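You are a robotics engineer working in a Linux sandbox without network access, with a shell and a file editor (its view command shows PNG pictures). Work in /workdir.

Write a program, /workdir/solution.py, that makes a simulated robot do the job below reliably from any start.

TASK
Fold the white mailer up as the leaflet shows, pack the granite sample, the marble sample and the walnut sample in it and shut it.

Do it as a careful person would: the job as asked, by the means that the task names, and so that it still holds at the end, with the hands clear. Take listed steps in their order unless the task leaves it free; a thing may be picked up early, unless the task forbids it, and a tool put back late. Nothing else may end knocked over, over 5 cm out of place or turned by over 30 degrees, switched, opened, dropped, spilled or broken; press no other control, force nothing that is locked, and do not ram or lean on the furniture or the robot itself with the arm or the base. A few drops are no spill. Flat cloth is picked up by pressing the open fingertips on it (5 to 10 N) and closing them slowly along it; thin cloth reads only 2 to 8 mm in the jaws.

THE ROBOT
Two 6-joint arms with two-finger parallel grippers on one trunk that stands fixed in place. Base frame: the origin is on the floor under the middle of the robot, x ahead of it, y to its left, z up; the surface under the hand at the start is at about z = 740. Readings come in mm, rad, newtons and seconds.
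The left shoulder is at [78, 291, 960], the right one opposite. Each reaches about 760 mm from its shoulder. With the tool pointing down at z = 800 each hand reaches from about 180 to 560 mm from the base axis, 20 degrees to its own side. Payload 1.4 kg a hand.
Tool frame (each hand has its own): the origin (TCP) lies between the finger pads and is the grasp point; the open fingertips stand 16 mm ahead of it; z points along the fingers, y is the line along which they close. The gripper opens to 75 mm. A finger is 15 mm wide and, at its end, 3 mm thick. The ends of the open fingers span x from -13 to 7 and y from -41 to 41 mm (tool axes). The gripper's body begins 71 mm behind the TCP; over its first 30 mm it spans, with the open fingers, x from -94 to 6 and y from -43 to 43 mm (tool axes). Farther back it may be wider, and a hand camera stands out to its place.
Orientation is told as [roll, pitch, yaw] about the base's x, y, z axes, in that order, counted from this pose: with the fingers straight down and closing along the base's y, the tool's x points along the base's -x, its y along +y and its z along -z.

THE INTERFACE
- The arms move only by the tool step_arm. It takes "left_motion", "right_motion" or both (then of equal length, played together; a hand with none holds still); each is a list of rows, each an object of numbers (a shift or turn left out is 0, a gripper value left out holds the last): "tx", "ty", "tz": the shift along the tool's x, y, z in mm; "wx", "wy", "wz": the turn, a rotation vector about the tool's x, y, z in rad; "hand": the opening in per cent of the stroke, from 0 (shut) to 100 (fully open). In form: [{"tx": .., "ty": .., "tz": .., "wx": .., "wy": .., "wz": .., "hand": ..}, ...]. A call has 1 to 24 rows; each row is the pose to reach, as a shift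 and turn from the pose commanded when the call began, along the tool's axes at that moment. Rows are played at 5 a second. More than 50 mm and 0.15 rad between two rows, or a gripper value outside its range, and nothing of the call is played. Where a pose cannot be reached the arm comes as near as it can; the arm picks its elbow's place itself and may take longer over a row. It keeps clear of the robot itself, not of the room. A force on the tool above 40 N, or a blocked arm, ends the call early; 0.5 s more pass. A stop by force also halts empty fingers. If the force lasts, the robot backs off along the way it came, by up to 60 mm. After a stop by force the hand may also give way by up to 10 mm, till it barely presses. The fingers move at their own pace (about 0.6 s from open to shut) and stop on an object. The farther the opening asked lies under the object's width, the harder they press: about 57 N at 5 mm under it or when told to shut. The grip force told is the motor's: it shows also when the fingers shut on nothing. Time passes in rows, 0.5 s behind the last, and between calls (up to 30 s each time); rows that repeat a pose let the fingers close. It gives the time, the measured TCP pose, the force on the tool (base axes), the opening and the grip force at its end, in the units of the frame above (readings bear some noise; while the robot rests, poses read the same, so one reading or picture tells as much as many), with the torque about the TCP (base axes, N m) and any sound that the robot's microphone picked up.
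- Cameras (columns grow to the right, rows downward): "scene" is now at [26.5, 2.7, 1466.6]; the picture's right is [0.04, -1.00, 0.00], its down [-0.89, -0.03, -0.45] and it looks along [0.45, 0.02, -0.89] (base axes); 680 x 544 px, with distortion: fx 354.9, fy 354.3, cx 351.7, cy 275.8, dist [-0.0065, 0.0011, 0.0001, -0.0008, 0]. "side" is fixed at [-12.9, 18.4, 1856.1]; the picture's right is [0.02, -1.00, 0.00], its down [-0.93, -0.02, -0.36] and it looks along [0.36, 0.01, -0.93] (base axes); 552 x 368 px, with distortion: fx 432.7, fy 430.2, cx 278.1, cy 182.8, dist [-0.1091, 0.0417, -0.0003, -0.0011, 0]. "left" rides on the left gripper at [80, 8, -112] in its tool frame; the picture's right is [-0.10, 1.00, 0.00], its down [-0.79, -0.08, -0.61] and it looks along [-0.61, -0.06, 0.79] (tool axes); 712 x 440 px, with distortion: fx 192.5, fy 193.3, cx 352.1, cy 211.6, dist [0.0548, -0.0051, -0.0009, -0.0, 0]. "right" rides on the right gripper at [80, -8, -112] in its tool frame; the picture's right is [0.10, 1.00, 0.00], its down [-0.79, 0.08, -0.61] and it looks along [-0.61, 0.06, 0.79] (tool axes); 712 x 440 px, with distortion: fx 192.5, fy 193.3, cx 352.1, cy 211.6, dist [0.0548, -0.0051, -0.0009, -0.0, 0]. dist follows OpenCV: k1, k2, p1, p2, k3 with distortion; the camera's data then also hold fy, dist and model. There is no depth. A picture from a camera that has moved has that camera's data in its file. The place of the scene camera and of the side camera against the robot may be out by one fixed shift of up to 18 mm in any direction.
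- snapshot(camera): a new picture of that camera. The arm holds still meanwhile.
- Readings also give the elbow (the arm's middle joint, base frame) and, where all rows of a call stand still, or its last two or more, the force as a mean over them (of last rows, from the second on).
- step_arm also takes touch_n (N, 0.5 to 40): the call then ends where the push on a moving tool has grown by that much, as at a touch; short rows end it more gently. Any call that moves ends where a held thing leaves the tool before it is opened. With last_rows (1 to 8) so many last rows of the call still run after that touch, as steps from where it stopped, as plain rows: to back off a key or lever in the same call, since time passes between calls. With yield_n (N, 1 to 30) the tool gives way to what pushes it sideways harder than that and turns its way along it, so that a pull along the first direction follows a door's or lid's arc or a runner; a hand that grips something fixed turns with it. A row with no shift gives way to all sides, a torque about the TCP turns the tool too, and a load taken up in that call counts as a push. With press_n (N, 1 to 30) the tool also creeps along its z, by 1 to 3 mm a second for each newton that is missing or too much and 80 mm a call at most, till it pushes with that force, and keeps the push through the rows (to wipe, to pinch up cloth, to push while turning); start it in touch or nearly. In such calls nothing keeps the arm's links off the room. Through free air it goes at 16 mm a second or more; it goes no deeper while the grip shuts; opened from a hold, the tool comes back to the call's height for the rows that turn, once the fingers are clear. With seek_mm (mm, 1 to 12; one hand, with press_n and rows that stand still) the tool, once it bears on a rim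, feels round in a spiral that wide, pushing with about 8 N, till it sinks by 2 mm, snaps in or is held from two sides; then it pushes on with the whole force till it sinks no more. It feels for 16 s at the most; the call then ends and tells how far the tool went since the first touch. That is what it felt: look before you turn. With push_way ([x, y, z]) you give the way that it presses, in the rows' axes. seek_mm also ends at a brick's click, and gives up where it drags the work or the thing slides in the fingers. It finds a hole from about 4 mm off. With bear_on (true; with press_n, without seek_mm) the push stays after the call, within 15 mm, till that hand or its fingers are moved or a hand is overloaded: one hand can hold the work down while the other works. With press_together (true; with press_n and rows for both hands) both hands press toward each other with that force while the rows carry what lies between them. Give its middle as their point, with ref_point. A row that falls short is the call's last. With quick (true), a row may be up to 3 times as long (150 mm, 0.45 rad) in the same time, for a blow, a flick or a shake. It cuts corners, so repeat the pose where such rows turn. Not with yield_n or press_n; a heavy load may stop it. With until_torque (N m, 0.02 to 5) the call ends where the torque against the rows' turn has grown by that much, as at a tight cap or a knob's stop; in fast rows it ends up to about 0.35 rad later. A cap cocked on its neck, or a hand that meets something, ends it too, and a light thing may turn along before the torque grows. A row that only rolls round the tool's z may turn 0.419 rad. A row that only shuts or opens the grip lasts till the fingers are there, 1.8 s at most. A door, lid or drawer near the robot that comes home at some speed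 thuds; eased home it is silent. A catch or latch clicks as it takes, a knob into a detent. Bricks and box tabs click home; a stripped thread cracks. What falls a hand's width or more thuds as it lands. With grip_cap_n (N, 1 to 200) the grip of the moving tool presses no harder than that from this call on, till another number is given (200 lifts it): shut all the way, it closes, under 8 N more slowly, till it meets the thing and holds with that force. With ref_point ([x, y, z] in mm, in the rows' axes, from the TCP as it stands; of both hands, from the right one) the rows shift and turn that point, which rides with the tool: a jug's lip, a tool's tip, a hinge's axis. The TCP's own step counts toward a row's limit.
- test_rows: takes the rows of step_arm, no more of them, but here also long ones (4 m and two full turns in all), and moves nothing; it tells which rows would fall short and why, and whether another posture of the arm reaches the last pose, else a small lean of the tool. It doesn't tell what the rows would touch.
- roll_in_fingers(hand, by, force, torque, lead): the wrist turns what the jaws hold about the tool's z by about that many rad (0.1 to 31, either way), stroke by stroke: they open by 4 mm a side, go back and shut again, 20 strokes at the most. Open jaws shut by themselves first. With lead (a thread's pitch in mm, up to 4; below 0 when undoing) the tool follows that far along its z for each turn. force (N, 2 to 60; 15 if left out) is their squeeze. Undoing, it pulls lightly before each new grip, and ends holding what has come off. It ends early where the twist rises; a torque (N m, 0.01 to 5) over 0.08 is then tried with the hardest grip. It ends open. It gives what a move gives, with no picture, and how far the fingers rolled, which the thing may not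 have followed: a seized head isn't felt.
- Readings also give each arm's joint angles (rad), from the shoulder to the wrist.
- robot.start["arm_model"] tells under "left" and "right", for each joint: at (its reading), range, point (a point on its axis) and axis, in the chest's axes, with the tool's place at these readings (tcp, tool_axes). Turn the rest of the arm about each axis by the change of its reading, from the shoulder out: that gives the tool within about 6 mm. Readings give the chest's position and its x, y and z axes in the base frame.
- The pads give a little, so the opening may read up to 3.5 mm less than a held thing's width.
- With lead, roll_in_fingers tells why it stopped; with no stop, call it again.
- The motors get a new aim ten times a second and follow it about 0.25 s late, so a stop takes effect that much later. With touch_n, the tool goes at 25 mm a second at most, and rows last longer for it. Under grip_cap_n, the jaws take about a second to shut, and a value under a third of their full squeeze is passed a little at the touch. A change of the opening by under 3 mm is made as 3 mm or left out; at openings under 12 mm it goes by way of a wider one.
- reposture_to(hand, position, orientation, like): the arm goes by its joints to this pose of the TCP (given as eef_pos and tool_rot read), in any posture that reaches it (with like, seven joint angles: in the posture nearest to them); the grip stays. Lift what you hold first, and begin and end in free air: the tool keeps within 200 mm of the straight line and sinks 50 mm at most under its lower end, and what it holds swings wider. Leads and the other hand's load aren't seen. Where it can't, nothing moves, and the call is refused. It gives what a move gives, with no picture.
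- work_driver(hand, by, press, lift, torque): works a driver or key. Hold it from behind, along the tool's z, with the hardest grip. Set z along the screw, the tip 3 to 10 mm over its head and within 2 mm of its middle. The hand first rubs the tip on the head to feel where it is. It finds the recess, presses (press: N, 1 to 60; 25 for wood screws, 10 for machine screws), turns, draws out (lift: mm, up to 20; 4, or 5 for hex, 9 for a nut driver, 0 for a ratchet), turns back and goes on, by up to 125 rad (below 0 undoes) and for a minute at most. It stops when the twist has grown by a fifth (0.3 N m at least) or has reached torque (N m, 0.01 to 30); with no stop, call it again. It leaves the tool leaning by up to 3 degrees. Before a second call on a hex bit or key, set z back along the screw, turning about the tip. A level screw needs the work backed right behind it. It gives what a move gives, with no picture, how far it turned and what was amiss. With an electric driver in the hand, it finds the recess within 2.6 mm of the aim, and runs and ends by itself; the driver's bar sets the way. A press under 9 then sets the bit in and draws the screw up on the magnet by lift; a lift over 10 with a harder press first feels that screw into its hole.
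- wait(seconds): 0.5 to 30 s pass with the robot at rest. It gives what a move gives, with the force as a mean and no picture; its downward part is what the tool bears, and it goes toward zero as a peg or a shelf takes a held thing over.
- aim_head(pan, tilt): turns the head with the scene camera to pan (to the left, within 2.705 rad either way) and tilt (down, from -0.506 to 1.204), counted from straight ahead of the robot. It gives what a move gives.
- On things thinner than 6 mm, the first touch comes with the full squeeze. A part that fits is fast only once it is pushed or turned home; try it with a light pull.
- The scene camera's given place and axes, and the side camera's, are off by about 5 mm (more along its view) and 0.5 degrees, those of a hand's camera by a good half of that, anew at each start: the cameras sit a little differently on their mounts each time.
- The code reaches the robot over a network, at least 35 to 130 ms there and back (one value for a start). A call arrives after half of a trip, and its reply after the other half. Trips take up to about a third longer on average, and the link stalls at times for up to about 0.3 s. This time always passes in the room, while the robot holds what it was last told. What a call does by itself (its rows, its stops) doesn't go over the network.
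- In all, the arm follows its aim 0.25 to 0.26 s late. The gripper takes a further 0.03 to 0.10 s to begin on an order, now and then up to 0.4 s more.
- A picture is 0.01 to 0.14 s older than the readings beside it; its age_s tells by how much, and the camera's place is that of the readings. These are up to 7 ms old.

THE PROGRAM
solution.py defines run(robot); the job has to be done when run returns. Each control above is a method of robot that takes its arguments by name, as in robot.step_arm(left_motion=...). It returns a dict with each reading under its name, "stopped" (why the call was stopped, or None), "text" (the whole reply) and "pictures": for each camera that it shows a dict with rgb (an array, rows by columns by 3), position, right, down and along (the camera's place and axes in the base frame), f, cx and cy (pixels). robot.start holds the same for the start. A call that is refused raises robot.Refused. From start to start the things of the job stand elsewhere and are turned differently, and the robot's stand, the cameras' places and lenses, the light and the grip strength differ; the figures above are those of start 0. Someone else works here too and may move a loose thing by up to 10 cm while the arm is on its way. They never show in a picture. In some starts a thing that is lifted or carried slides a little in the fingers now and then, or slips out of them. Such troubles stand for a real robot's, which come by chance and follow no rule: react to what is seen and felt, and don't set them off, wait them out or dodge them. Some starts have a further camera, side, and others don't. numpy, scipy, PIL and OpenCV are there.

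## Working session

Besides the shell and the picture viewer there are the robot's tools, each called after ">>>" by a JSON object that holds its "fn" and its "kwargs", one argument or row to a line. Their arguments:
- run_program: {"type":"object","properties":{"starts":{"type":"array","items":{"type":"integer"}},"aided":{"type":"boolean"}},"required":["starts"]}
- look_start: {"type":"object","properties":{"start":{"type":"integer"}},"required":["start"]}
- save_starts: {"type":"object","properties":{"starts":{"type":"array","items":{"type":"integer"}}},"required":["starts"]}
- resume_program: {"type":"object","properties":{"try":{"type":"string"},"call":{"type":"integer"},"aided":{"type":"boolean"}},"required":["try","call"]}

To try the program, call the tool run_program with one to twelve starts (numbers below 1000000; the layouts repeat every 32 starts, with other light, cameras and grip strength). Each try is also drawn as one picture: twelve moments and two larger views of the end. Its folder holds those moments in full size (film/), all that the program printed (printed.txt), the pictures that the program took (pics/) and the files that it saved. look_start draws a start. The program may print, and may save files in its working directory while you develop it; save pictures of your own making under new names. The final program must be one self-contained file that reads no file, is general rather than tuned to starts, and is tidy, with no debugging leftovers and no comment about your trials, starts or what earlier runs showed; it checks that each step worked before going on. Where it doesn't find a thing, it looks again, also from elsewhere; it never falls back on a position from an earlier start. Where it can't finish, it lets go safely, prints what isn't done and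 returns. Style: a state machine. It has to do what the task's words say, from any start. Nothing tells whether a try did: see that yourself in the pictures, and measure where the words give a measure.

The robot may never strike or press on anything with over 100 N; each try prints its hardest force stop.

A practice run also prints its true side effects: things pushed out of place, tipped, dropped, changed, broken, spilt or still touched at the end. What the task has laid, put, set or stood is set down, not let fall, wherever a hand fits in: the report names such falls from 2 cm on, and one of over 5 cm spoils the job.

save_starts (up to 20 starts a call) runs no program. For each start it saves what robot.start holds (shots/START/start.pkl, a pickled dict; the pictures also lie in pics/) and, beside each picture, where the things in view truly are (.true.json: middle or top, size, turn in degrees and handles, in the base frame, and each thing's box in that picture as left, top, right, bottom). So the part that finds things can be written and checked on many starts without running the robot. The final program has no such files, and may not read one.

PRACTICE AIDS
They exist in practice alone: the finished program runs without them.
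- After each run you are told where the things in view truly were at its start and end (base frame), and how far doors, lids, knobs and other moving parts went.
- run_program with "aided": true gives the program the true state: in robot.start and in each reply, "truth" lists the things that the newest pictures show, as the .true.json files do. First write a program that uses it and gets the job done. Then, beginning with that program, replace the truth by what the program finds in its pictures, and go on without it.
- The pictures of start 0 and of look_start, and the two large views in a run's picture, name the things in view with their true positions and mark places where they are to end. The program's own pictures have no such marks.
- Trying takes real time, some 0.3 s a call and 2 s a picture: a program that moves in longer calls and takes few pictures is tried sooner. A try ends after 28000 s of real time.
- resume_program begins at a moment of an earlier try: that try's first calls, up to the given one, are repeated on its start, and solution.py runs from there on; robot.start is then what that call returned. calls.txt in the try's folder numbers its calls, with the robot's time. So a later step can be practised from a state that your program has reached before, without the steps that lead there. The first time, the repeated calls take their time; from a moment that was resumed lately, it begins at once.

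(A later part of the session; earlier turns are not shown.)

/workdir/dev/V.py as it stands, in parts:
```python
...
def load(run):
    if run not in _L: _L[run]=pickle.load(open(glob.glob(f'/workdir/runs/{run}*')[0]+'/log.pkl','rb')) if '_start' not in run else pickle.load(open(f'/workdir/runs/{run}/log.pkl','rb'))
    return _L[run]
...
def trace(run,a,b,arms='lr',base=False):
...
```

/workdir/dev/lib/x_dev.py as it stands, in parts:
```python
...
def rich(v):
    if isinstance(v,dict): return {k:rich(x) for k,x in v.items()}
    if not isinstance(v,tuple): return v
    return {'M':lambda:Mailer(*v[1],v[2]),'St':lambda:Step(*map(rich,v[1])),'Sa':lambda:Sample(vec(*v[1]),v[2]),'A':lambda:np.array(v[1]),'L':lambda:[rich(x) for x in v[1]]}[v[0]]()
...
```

```bash
cd /workdir/dev; cat lib/b_rig.py; cat V.py; cat sl.py
```

```text
# ---------------------------------------------------------------- motion

class Trouble(Exception):
    """A step of the job did not work."""


class Rig:
    """Both arms, moved through true fingertip poses."""

    def __init__(self, robot):
        self.robot = robot
        self.carrying, self.clicks = False, 0
        self.head_terms = np.zeros(6)
        self.left, self.right = self.arms = Arm("left"), Arm("right")
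        self.take(robot.start)
        for arm in self.arms:
            arm.resync()
            arm.adrift = False

    def take(self, reply):
        self.reply = reply
        for arm in self.arms:
            arm.take(reply)

    def other(self, arm):
        return self.left if arm is self.right else self.right

    def move(self, *jobs, speed=25.0, **options):
        """Moves arms along straight lines through their steps, at so many mm a row. False if it was stopped."""
        plans = []
        for arm, way in jobs:
            at, steps = arm.aim, []
            for step in way if isinstance(way, list) else [way]:
                count = max(np.linalg.norm(step.p - at.p) / speed, np.linalg.norm(rotvec(at.R.T @ step.R)) / 0.11,
                            np.linalg.norm(step.push - at.push) / 5, 1)
                count = math.ceil(count - 1e-6)
                steps += [blend(at, step, i / count) for i in range(1, count + 1)]
                at = step
            plans.append((arm, [(step, arm.solve(step._replace(p=step.p + arm.trim))) for step in steps]))
        return self.play(plans, options)

    def swing(self, *jobs):
        """Moves arms by their joints through free air, each through its steps."""
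        plans = []
        for arm, way in jobs:
            arm.trim = np.zeros(3)
            at, rows = inverse(arm.side, *arm.command), []
            at = arm.joints if at is None else at
            for step in way if isinstance(way, list) else [way]:
                q = arm.solve(step)
                if q is None:
                    raise Trouble(f"the {arm.name} hand can't reach {step.p.round()}")
                count = math.ceil(max(np.abs(q - at)[:3].sum() / 0.1, np.abs(q - at).sum() / 0.2, 1))
                rows += [(step, kept_clear(arm.side, at + (q - at) * i / count)) for i in range(1, count)] + [(step, q)]
                at = q
            plans.append((arm, rows))
        return self.play(plans, {})

    def play(self, plans, options, patience=15):
        """Plays rows of (step, joint angles), going on after card has slid off a finger or jolted the resting hand."""
        plans = [(arm, self.spaced(arm, rows)) for arm, rows in plans]
        length = max(len(rows) for _, rows in plans)
        holding = [(arm, arm.aim) for arm in self.arms if arm not in dict(plans)]
        plans = [(arm, rows + rows[-1:] * (length - len(rows))) for arm, rows in plans]
        for first in range(0, length, 24):
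            motion = {}
            for arm, rows in plans:
                p0, R0 = arm.command
                motion[arm.name + "_motion"] = [
                    dict(zip(("tx", "ty", "tz", "wx", "wy", "wz", "hand"),
                             map(float, (*R0.T @ (p - p0), *rotvec(R0.T @ R), np.clip(step.grip / 0.75, 0, 100)))))
                    for step, p, R in rows[first:first + 24]]
            self.take(self.robot.step_arm(**motion, **options))
            self.clicks += "".join(re.findall("heard:.*", self.reply["text"])).count("click")
            halted = self.reply["stopped"] or "short" in self.reply["text"]
            for arm, rows in plans:
                step, p, R = rows[first:first + 24][-1]
                arm.aim, arm.command = step, (p, R)
            for arm in self.arms if self.reply["stopped"] else dict(plans) if halted else ():
                arm.resync()
            jolts = [arm.name + r" hand\): the force" for arm, aim in holding if aim.push.any()]
            lost = re.search(r"row (\d+).*(" + "|".join(["held thing left"] + jolts) + ")", self.reply["text"])
            if lost and patience > 0 and not self.carrying:
                if holding:
                    self.move(*holding, speed=4)
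                done = min(first + int(lost[1]), length - 1)
                return self.play([(arm, [(step, inverse(arm.side, p, R)) for step, p, R in rows[done:]])
                                  for arm, rows in plans], options, patience - (5 if "force" in lost[2] else 1))
            if halted and "touch_n" in options and self.reply["stopped"]:
                return False
            if halted:
                raise Trouble("a move ended early: " + str(self.reply["stopped"] or "out of reach"))
        return True

    @staticmethod
    def spaced(arm, rows):
        """TCP poses for the rows' joint angles, with more rows put in where one would be too long."""
        out, at = [], Step(*arm.command)
        for step, q in rows:
            if joint_room(q) < 0.004:
                raise Trouble(f"the {arm.name} hand can't reach {step.p.round()}")
            to = Step(*forward(arm.side, q)[:2])
            count = math.ceil(max(np.linalg.norm(to.p - at.p) / 45, np.linalg.norm(rotvec(at.R.T @ to.R)) / 0.14, 0.5))
            out += [(step, *blend(at, to, i / count)[:2]) for i in range(1, count + 1)]
            at = to
        return out

    def settle(self, *arms, tolerance=0.8, limit=8, **pressing):
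        """Takes out what the soft joints leave of the way: in free air, or along a top that is pressed on."""
        for _ in range(3):
            errors = [(arm, (arm.aim.p - arm.pose().p) * [1, 1, not pressing]) for arm in arms]
            errors = [(arm, error) for arm, error in errors if np.linalg.norm(error) > tolerance]
            if not errors:
                return
            for arm, error in errors:
                trim = np.clip(arm.trim + 0.9 * error, -limit, limit)
                if joint_room(arm.solve(arm.aim._replace(p=arm.aim.p + trim))) > 0.01:
                    arm.trim = trim
            self.move(*[(arm, arm.aim) for arm in arms], **pressing)

    def anchor(self, *arms):
        """Makes the commanded poses known again, in free air."""
        for arm in arms:
            place, angles, joints = (self.reply[arm.name + key] for key in ("_eef_pos", "_tool_rot", "_joint angles"))
            arm.resync()
            with suppress(self.robot.Refused):
                self.take(self.robot.reposture_to(hand=arm.name, position=place, orientation=angles, like=joints))
                arm.adrift = False

    def picture(self, arm=None):
        camera = arm.name if arm else "scene"
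        return Picture(self.robot.snapshot(camera=camera)["pictures"][camera], self, arm)

    def wait(self, seconds):
        self.take(self.robot.wait(seconds=seconds))
# helpers for looking at dev logs
exec(open('/workdir/dev/L.py').read())
src=open('/workdir/dev/lib/x_dev.py').read(); exec(src[src.index('def plain'):src.index('def _picture')])
np.set_printoptions(precision=1,suppress=True,linewidth=200)
_L={}
def load(run):
    if run not in _L: _L[run]=pickle.load(open(glob.glob(f'/workdir/runs/{run}*')[0]+'/log.pkl','rb')) if '_start' not in run else pickle.load(open(f'/workdir/runs/{run}/log.pkl','rb'))
    return _L[run]
def job_at(run,n):
    """job, picture, truth of picture call n"""
    L=load(run); e=next(e for e in L['pics'] if e['n']>=n); s=rich(e['state']); job=Job(Rob(s['reply'])); restore(job,s)
    k=[k for k in L['saves'] if k<=e['n']]
    b=rich(L['saves'][max(k)][1])['bench'] if k else None
    if b: restore(job,s|dict(bench=b))
    d=dict(e['pic']); d['rgb']=cv2.imdecode(d['png'],1)[:,:,::-1]
    return job,Picture(d,job.rig,getattr(job.rig,e['cam'],None)),e['truth']
def trace(run,a,b,arms='lr',base=False):
    L=load(run)
    for t in L['trace']:
        if a<=t[1][0]<=b:
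            n,k,r,aims=rich(t); job=job_at(run,max([e['n'] for e in L['pics'] if e['n']<=n] or [n]))[0]; job.rig.take(r); out=f'{n}'
            nxt=[rich(u)[3] for u in L['trace'] if u[1][0]>n][:1] or [aims]
            for h,(aim,trim) in zip(job.hands,nxt[0]):
                if h.arm.name[0] in arms:
                    A,o=(np.eye(3),vec(0,0,740)) if base else (h.axes,job.mailer.origin)
                    out+=f' {h.arm.name[0]} aim{(aim.p-o)@A} at{(h.arm.pose().p-o)@A} F{(h.arm.force@A).round().astype(int)} g{h.arm.gap:.0f}'
            print(out)
def crop(p,im,centre,w,h,sc):
    c=(p.project(centre)*sc).astype(int); im=cv2.copyMakeBorder(im,h,h,w,w,0); return im[c[1]+h//2:c[1]+h//2+h,c[0]+w//2:c[0]+w//2+w]
def view(run,ns,w=400,h=300,sc=2,cols=3,edges=True,at=(0,20,40)):
    ims=[]
    for n in ns:
        job,p,T=job_at(run,n); s=sc*(1 if p.arm else 1.6)
        im=draw(p,job.mailer,s) if edges else cv2.resize(p.rgb[:,:,::-1],None,fx=s,fy=s,interpolation=cv2.INTER_CUBIC)
        ims.append(crop(p,im,job.mailer.at(*at),w,h,s)); cv2.putText(ims[-1],str(n),(3,14),0,.5,(0,0,255))
    sheet(ims,cols)
# sl.py RUN: short summary of dev logs
import sys,glob,re
for d in sorted(glob.glob(f'/workdir/runs/{sys.argv[1]}_*'),key=lambda d:int(d.split('start')[1])):
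    try: L=open(d+'/log.txt').read().split('\n')
    except OSError: print(d,'no log'); continue
    out=[]
    for l in L:
        m=re.match(r'\[(\d+)\] >>> (.*?) (\d*) t=',l)
        if m and m[3]: out.append(f'{m[2]}#{m[3]}@{m[1]}')
        elif 'TROUBLE' in l: out.append('T'+re.sub(r'\s+TROUBLE.*?(Trouble|Refused):','',l.split(" ['")[0])[:75]+str(re.findall(r"'(\w+ \d+)'",l)[:2]).replace("'",''))
        elif 'heard' in l: out.append(l.split(']')[0]+']'+re.search(r"heard: ([^']*)",l)[1])
        elif re.search('END|FINISHED|STOPPED|Error',l): out.append(l[:90])
    print(d.split('_')[1],'|',' | '.join(out)[:int(sys.argv[2]) if len(sys.argv)>2 else 900])
```

```bash
cd /workdir/dev; grep -n -A14 ">>> left ears" ../runs/085_start42/log.txt | cut -c1-260 | head -60; sed -n 265,280p ../runs/085_start42/calls.txt | cut -c1-400; grep -n -i "lean\|furniture\|forearm" ../runs/08[15]*/log.txt ../runs/08[15]*/printed.txt | cut -c1-300
```

```text
32:[253] >>> left ears  t=414 real=511
33-[272]    ! step_arm ['the left forearm leant on something, up to 20 N', 'stopped in row 6 (left hand): the arm was blocked; the commanded pose is now the measured one']
34-[272]    TROUBLE <run_path>.Trouble: a move ended early: stopped in row 6 (left hand): the arm was blocked; the commanded pose is now the measured one ['fold_ears 1315', 'fold_ear 1301', 'move 1009']
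35-[290]    = [388.7 -12.5 -87.3]/[396. -14. -87.] front=82/90 back=90/91 lbe=-23/-23 rfe=-41/-42 rbe=-22/-23 rw=29/27 
36:[290] >>> left ears 1 t=491 real=593
37-[311]    = [388.9 -11.9 -87.2]/[396. -14. -87.] front=81/82 back=82/89 lfe=95/93 lbe=97/97 rfe=-40/-42 rbe=-22/-23 rw=29/27 
38-[311] >>> right ears  t=542 real=647
39-[341]    = [389.6 -11.2 -87.1]/[397. -15. -87.] front=82/82 back=79/82 lfe=94/93 lbe=97/97 rfe=97/93 rbe=96/-23 rw=28/27 
40-[341] >>> square walls  t=624 real=739
41-[365]    = [389.9 -11.3 -87.2]/[397. -15. -87.] front=93/82 back=92/80 lbe=99/97 rfe=98/93 rbe=96/94 rw=28/27 
42-[365] >>> left side  t=677 real=790
43-[394]    ! step_arm ['stopped in row 5 (left hand): the held thing left the tool; the commanded pose is now the measured one']
44-[401]    ! step_arm ['heard: click, click']
45-[414]    track 3 share 0.93 moved 3.2 [388.7 -10.5 -87.5]
46-[414]    = [388.7 -10.5 -87.5]/[396. -13. -87.] front=90/92 back=90/92 li=90/86 rfe=99/93 rbe=98/94 rw=29/27 
47-[414] >>> flatten wing  t=768 real=904
48-[432]    = [388.8 -11.4 -87.5]/[396. -13. -87.] front=90/90 back=88/90 li=90/86 rfe=99/93 rbe=99/93 rw=-12/-11 
49-[432] >>> right side  t=804 real=946
50-[462]    ! step_arm ['stopped in row 5 (right hand): the held thing left the tool; the commanded pose is now the measured one']
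265 443.2 s step_arm
266 445.0 s step_arm
267 447.7 s step_arm
268 451.1 s step_arm
269 457.7 s wait
270 460.5 s step_arm
271 465.9 s step_arm
272 467.8 s step_arm
273 468.8 s step_arm
274 470.0 s step_arm
275 471.0 s step_arm
276 472.2 s step_arm
277 473.4 s step_arm
278 474.9 s step_arm
279 475.7 s reposture_to
280 476.8 s step_arm
../runs/081_start42/log.txt:34:[476]    ! step_arm ['the left forearm leant on something, up to 15 N', 'stopped in row 6 (left hand): the arm was blocked; the commanded pose is now the measured one']
../runs/081_start42/log.txt:45:[513]    ! step_arm ['the left forearm leant on something, up to 13 N', 'stopped in row 6 (left hand): the arm was blocked; the commanded pose is now the measured one']
../runs/085_start42/log.txt:33:[272]    ! step_arm ['the left forearm leant on something, up to 20 N', 'stopped in row 6 (left hand): the arm was blocked; the commanded pose is now the measured one']
../runs/085_start64/log.txt:30:[272]    ! step_arm ['the left forearm leant on something, up to 4 N']
```

```bash
cd /workdir/dev; cat > /tmp/t.py <<'E'
exec(open('/workdir/dev/V.py').read())
trace('085_start42',258,274)
L=load('085_start42')
for t in L['trace']:
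    if 266<=t[1][0]<=273:
        n,k,r,aims=rich(t); print(n,r['left_joint angles'],r['left_elbow'],r['left_eef_pos'],r['right_elbow'])
E
python3 /tmp/t.py; ls ../runs/085_start42 ../runs/085_start42/film; sed -n 1,80p lib/a_kin.py
```

```text
260 l aim[146.6 -79.7  90.1] at[147.2 -79.3  89.3] F[-1  4  0] g64 r aim[ 30.  -12.    2.9] at[ 33.3 -19.7  -1.2] F[ 0 -1 26] g0
261 l aim[146.6 -79.7  19.1] at[148.1 -78.9  19.3] F[ 1 -2  3] g64 r aim[ 30.  -12.    2.9] at[ 33.3 -19.7  -1.2] F[-1 -2 25] g0
262 l aim[127.2 -13.3  16.1] at[122.8  -9.9  18.2] F[ 1 -4  1] g30 r aim[ 30.  -12.    2.9] at[ 33.3 -19.7  -1.3] F[-1 -1 26] g0
263 l aim[127.2 -13.3  16.1] at[122.8  -9.7  18.3] F[ 1 -4  2] g30 r aim[ 30.  -12.    2.9] at[ 33.3 -19.7  -1.3] F[ 0 -2 26] g0
264 l aim[149.4 -39.5  82.9] at[149.2 -39.5  80.5] F[ 0  1 -3] g36 r aim[ 30.  -12.    2.9] at[ 33.3 -19.7  -1.3] F[ 1 -2 27] g0
265 l aim[184.3 -87.7  65.6] at[185.1 -87.   65.9] F[ 0 -4  1] g0 r aim[ 30.  -12.    2.9] at[ 33.3 -19.7  -1.3] F[ 0 -2 25] g0
266 l aim[150.3 -85.8  15.7] at[151.6 -85.8  14.7] F[ 0  1 -2] g0 r aim[ 30.  -12.    2.9] at[ 33.3 -19.7  -1.3] F[-1 -2 26] g0
267 l aim[130.9 -26.8  17.7] at[129.3 -24.5  19.7] F[ 2  2 -4] g0 r aim[ 30.  -12.    2.9] at[ 33.3 -19.7  -1.3] F[-1 -2 26] g0
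268 l aim[ 67.6 -36.8  17.4] at[ 68.1 -39.8  16.1] F[ 1  4 -1] g0 r aim[ 30.  -12.    2.9] at[ 33.3 -19.7  -1.3] F[ 1 -2 26] g0
269 l aim[ 67.6 -36.8  17.4] at[ 68.1 -39.9  16.1] F[ 1  3 -2] g0 r aim[ 30.  -12.    2.9] at[ 33.3 -19.8  -1.3] F[ 0 -1 25] g0
270 l aim[165.5 -37.6  57.3] at[165.7 -37.3  56.1] F[-1  2 -4] g0 r aim[ 30.  -12.    2.9] at[ 33.3 -19.8  -1.3] F[ 1 -2 26] g0
271 l aim[163.9 121.9  85. ] at[163.9 121.6  85.7] F[ 1 -3  0] g0 r aim[ 30.  -12.    2.9] at[ 33.3 -19.7  -1.3] F[ 0 -2 25] g0
272 l aim[133.1 125.5  30.4] at[133.1 125.5  30.4] F[ 0  7 -1] g0 r aim[ 28.6 -10.1   5.2] at[ 28.6 -10.1   5.2] F[-1  0  7] g0
273 l aim[133.1 125.5  30.4] at[133.1 125.4  30. ] F[ 0  1 -1] g0 r aim[ 30.  -12.    2.9] at[ 29.6 -13.1   2.2] F[ 1 -2 22] g0
274 l aim[133.1 125.4  30. ] at[133.1 124.2  29.9] F[-1 -2 -2] g10 r aim[ 30.  -12.    2.9] at[ 29.6 -13.1   2.1] F[ 1 -1 22] g0
266 [0.173, 0.648, 0.0, 2.135, 0.412, 0.82, -0.003] [237.1, 269.1, 1170.0] [304.0, 142.0, 769.1] [172.9, -192.0, 1186.1]
267 [0.164, 0.641, 0.0, 2.149, 0.093, 0.843, 0.449] [235.0, 271.1, 1172.0] [363.5, 123.3, 772.8] [172.9, -192.0, 1186.1]
268 [0.41, 0.559, 0.0, 2.436, -0.464, 1.145, 1.126] [207.0, 236.1, 1184.1] [347.8, 60.2, 768.4] [172.9, -192.0, 1186.1]
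269 [0.412, 0.559, 0.0, 2.436, -0.464, 1.145, 1.126] [205.9, 236.1, 1183.9] [347.7, 60.2, 768.4] [172.9, -192.0, 1186.1]
270 [0.066, 0.469, 0.0, 2.217, 0.26, 0.85, 0.377] [199.0, 291.0, 1195.0] [349.0, 158.5, 809.3] [172.9, -192.0, 1186.1]
271 [0.052, 1.204, 0.0, 0.693, 1.328, 0.824, -0.051] [326.0, 285.9, 1054.9] [511.3, 164.7, 840.0] [172.9, -192.0, 1186.1]
272 [0.112, 1.269, 0.0, 0.778, 1.103, 0.822, 0.028] [330.1, 269.9, 1037.9] [516.1, 134.3, 784.6] [172.1, -193.0, 1186.8]
273 [0.112, 1.271, 0.0, 0.778, 1.103, 0.822, 0.028] [330.1, 269.9, 1037.9] [516.0, 134.2, 784.2] [172.9, -192.2, 1186.1]
../runs/085_start42:
calls.txt
film
film.png
log.pkl
log.txt
pics
printed.txt
solution.py

../runs/085_start42/film:
00_0s.png
01_144s.png
02_364s.png
03_634s.png
04_768s.png
05_897s.png
06_983s.png
07_1019s.png
08_1068s.png
09_1157s.png
10_1225s.png
11_1270s.png
import math
import re
from collections import Counter, namedtuple
from contextlib import suppress
from itertools import product

import cv2
import numpy as np
from scipy.ndimage import map_coordinates
from scipy.spatial.distance import cdist
from scipy.spatial.transform import Rotation

# ---------------------------------------------------------------- geometry

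TABLE = 740.0
EX, EY, EZ = np.eye(3)
DOWN = np.diag([-1.0, 1.0, -1.0])


def vec(*values):
    return np.array(values, float)


def unit(v):
    return v / (np.linalg.norm(v) + 1e-12)


def cross(a, b):
    return np.array([a[1] * b[2] - a[2] * b[1], a[2] * b[0] - a[0] * b[2], a[0] * b[1] - a[1] * b[0]])


def rot(v):
    """Rotation matrix of a rotation vector."""
    return cv2.Rodrigues(np.asarray(v, float))[0]


def rotvec(R):
    return Rotation.from_matrix(R).as_rotvec()


def turn(axis, degrees):
    return rot(axis * math.radians(degrees))


def wrap(degrees):
    return (degrees + 180.0) % 360.0 - 180.0


def sind(degrees):
    return math.sin(math.radians(degrees))


def cosd(degrees):
    return math.cos(math.radians(degrees))


def tool_axes(pointing, camera):
    """Axes of a tool whose fingers point one way and whose camera side faces, as near as it can, another."""
    z = unit(vec(*pointing))
    x = unit(vec(*camera) - (vec(*camera) @ z) * z)
    return np.array([x, cross(z, x), z]).T


# A fingertip pose, with the opening (mm) and the force (N) that the fingertips are to exert there.
Step = namedtuple("Step", "p R grip push", defaults=(0.0, np.zeros(3)))


def lifted(step, height):
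    return step._replace(p=step.p + EZ * height)


def blend(a, b, t):
    """The step a fraction t of the way from step a to step b."""
    return Step(a.p + (b.p - a.p) * t, a.R @ rot(rotvec(a.R.T @ b.R) * t), a.grip + (b.grip - a.grip) * t,
                a.push + (b.push - a.push) * t)


# ---------------------------------------------------------------- arms

JOINT_LOW = vec(-2.583, -1.536, 0.035, -1.536, 0.035, -2.059)
```

View /workdir/runs/085_start42/film/03_634s.png

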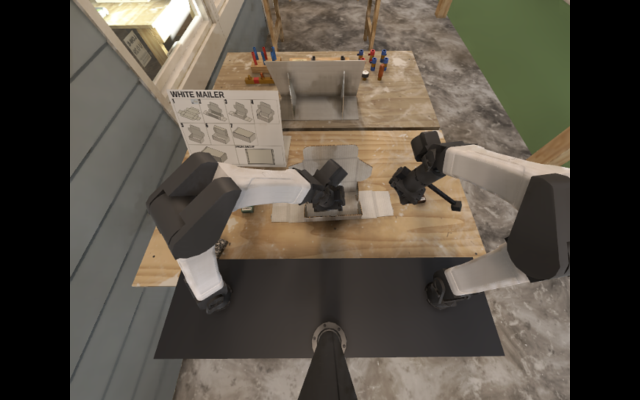

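```bash
cd /workdir/dev; sed -n 80,258p lib/a_kin.py
```

```text
JOINT_LOW = vec(-2.583, -1.536, 0.035, -1.536, 0.035, -2.059)
JOINT_HIGH = vec(3.019, 2.059, 3.054, 1.536, 3.107, 2.059)
JOINT_ZERO = vec(0, 0, math.pi / 2, 0, math.pi / 2, 0)
JOINT_POINTS = vec([60, 300, 919], [80, 300, 960], [80, 300, 1224], [325, 300, 1284], [399, 300, 1284],
                   [399, 300, 1284])
LINK_MASSES = vec(0.1, 1.47, 0.98, 0.47, 0.4, 0.75)
STIFFNESS = vec(240, 330, 220, 15, 13.5, 10)
TIP = vec(0.0, 0.0, 16.0)

# Spheres that cover a finger (x, mm behind the tip, radius) and the rest of the hand (x, y, z from the tips, radius).
FINGER_SPHERES = [(0, 5, 9), (-6, 18, 14), (-4, 34, 14), (-22, 34, 14), (-6, 52, 17), (-34, 52, 18), (-10, 72, 21),
                  (-44, 72, 24), (-74, 72, 22)]
HAND_SPHERES = [(-22, -26, -100, 34), (-22, 26, -100, 34), (-68, -26, -100, 34), (-68, 26, -100, 34),
                (-44, 0, -140, 45), (-44, 0, -185, 50), (20, 0, -140, 16), (50, 0, -138, 16), (80, 0, -132, 30)]

# Spread of the calibration terms: joint offsets, sag, play, base shift and tilt, camera mount.
ARM_SPREAD = np.concatenate([[0.015, 0.02, 0.025, 0.04, 0.03, 0.05], [1e-6, 0.001, 0.001, 0.008, 0.008, 0.01],
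                             [1e-6, 0.002, 0.002, 0.003, 0.002, 0.002], [10, 10, 5], [0.008] * 3,
                             [3, 3, 3], [0.006] * 3])


def forward(side, q):
    """TCP place and axes, and the joints' points and axes, at joint angles q."""
    axes = vec([0, 0, -side], [0, 1, 0], [0, 1, 0], [0, 1, 0], [0, 0, side], [-side, 0, 0])
    R, t, points, turned = np.eye(3), np.zeros(3), [], []
    for axis, point, angle in zip(axes, JOINT_POINTS * [1, side, 1], q - JOINT_ZERO):
        points.append(R @ point + t)
        turned.append(R @ axis)
        step = rot(axis * angle)
        t = R @ (point - step @ point) + t
        R = R @ step
    tool = R @ vec([0, 0, 1], [0, 1, 0], [-1, 0, 0])
    return R @ vec(565.3, 300 * side, 1240) + t, tool, np.array(points), np.array(turned)


def inverse(side, p, R):
    """Joint angles that put the TCP at p with axes R, or None."""
    wrist = p - 166.3 * R[:, 2] - 44 * R[:, 0] - vec(60, 300 * side, 960)
    swing = math.atan2(wrist[1], wrist[0])
    out = vec(math.cos(swing), math.sin(swing), 0)
    normal = vec(-out[1], out[0], 0)
    lean = float(np.clip(R[:, 2] @ normal, -1, 1))
    link = unit(R[:, 2] - lean * normal)
    wrist = wrist - 74 * link
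    r, h = wrist @ out - 20, wrist[2]
    upper, lower, crank = 264.0, math.hypot(245, 60), math.atan2(60, 245)
    cosine = (r * r + h * h - upper ** 2 - lower ** 2) / (2 * upper * lower)
    if abs(cosine) > 1:
        return None
    bend = math.acos(cosine)
    rise = math.atan2(h, r) + math.atan2(lower * math.sin(bend), upper + lower * cosine)
    pitch = (rise - bend - crank - math.atan2(link[2], link @ out) + math.pi) % (2 * math.pi) - math.pi
    x0 = cross(normal, link)
    roll = math.atan2(R[:, 0] @ cross(R[:, 2], x0), R[:, 0] @ x0)
    return vec(-side * swing, math.pi / 2 - rise, bend + crank, pitch, math.pi / 2 + side * math.asin(lean),
               -side * roll)


def joint_room(q):
    """How far (rad) the nearest joint is from its limit."""
    return -1.0 if q is None else float(min((q - JOINT_LOW).min(), (JOINT_HIGH - q).min()))


def body_room(side, q):
    """How far (mm) the hand is from the robot's platform and from the arm's own column."""
    p, R, points, _ = forward(side, q)
    parts = np.vstack([p + vec([0, 0, 0], [-30, 0, -45], [80, 8 * side, -112], [-44, 0, -90]) @ R.T, points[3]])
    over = np.maximum(np.abs(parts) - [157, 450, 853], 0)
    over[:, 0] *= parts[:, 0] > 0
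    beside = parts - [60, 300 * side, 998]
    beside[:, 2] = np.maximum(beside[:, 2], 0)
    return min((np.linalg.norm(over, axis=1) - [17, 30, 24, 57, 45]).min(),
               (np.linalg.norm(beside, axis=1) - [77, 90, 81, 103, 94]).min())


def kept_clear(side, q):
    """Joint angles like q, with the hand moved out and up as far as the robot's body calls for."""
    p, R = forward(side, q)[:2]
    away = unit((p - (0, 300 * side, 0)) * [1, 1, 0] + (50, 0, 80))
    for shift in range(0, 80, 4):
        moved = inverse(side, p + away * shift, R)
        if joint_room(moved) > 0.02 and body_room(side, moved) > 9:
            return moved
    return q


def gravity_torques(side, q):
    p, R, points, axes = forward(side, q)
    centres = np.array([points[0], (points[1] + points[2]) / 2, (points[2] + points[3]) / 2,
                        (points[3] + points[4]) / 2, points[4] + 20 * R[:, 2], p + R @ vec(-35, 0, -90)])
    mass = np.cumsum(LINK_MASSES[::-1])[::-1]
    lever = np.cumsum((centres * LINK_MASSES[:, None])[::-1], 0)[::-1] - points * mass[:, None]
    return 9.81e-3 * (lever[:, 0] * axes[:, 1] - lever[:, 1] * axes[:, 0])


class Arm:
    """One arm: its calibration, its commanded pose and its last readings. Poses are those of the fingertips."""

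    def __init__(self, name):
        self.name = name
        self.side = 1 if name == "left" else -1
        self.base = vec(60, 300 * self.side, TABLE)
        self.terms = np.zeros(len(ARM_SPREAD))
        self.trim = np.zeros(3)
        self.command = self.read = self.joints = self.force = self.gap = self.aim = None
        self.adrift = False

    def take(self, reply):
        angles = Rotation.from_euler("xyz", reply[self.name + "_tool_rot"])
        self.read = vec(*reply[self.name + "_eef_pos"]), angles.as_matrix() @ DOWN
        self.joints = np.delete(vec(*reply[self.name + "_joint angles"]), 2)
        self.force = vec(*reply[self.name + "_contact_force"])
        self.gap = reply[self.name + "_finger_gap"]

    def true_tcp(self, q, terms=None):
        c = self.terms if terms is None else terms
        torque = gravity_torques(self.side, q)
        p, R, points, _ = forward(self.side, q + c[:6] + c[6:12] * torque + c[12:18] * np.tanh(torque / 0.05))
        tilt = rot(c[21:24])
        return points[0] + tilt @ (p - points[0]) + c[18:21], tilt @ R

    def pose(self):
        """Where the fingertips truly are."""
        p, R = self.true_tcp(self.joints)
        p = p + self.read[0] - forward(self.side, self.joints)[0]
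        return Step(p + R @ TIP, R, self.gap)

    def spheres(self):
        """Centres and radii of spheres that cover the arm; the last three cover its camera."""
        tips, points = self.pose(), forward(self.side, self.joints)[2]
        fingers = [(x, way * (self.gap / 2 + r / 3), -back, r) for x, back, r in FINGER_SPHERES for way in (-1, 1)]
        hand = np.array(fingers + HAND_SPHERES)
        along = np.linspace(0, 1, 6)[:, None]
        links = np.vstack([points[1] + (points[2] - points[1]) * along, points[2] + (points[3] - points[2]) * along,
                           points[4], points[4] - 45 * tips.R[:, 2]])
        return np.vstack([links, tips.p + hand[:, :3] @ tips.R.T]), np.concatenate([np.full(14, 54.0), hand[:, 3]])

    def solve(self, step):
        """The joint angles to command for a step, or None."""
        goal = step.p - step.R @ TIP
        p, R = goal, step.R
        q = inverse(self.side, p, R)
        if q is None:
            p = goal + 20 * unit(self.base - goal)
            q = inverse(self.side, p, R)
        for _ in range(2):
            if q is None:
                return None
            at, turned = self.true_tcp(q)
            p, R = p + goal - at, step.R @ turned.T @ R
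            q = inverse(self.side, p, R)
        if q is not None and step.push.any():
            _, _, points, axes = forward(self.side, q)
            q = q + np.cross(axes, step.p - points) @ step.push / 1000 / STIFFNESS
        return q

    def skeleton(self, step):
        """Points along the middle of the forearm, the wrist and the hand at a step."""
        p, R, points, _ = forward(self.side, self.solve(step))
        return np.linspace(points[2:5], [*points[3:5], p - 44 * R[:, 0]], 8).reshape(-1, 3)

    def reaches(self, step, margin=0.06):
        q = self.solve(step)
        return joint_room(q) > margin and q[2] > 0.55 and body_room(self.side, q) > 8

    def leaned(self, step, headroom=0.0):
        """The step, with the fingers leaning out or in as far as the reach, there and so much higher, calls for."""
        axis = cross(unit((step.p - self.base) * [1, 1, 0]), EZ)
        for degrees in sorted(range(-21, 46, 3), key=abs):
            tried = step._replace(R=turn(axis, degrees) @ step.R)
            if all(self.reaches(lifted(tried, height)) for height in {0.0, headroom}):
                return tried
        return step

    def resync(self):
        """Takes the measured pose for the commanded one, as the robot does after a stop; that is only nearly true."""
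        grip = self.gap if self.aim is None else self.aim.grip
        self.command, self.aim, self.trim = self.read, self.pose()._replace(grip=grip), np.zeros(3)
        self.adrift = True
```

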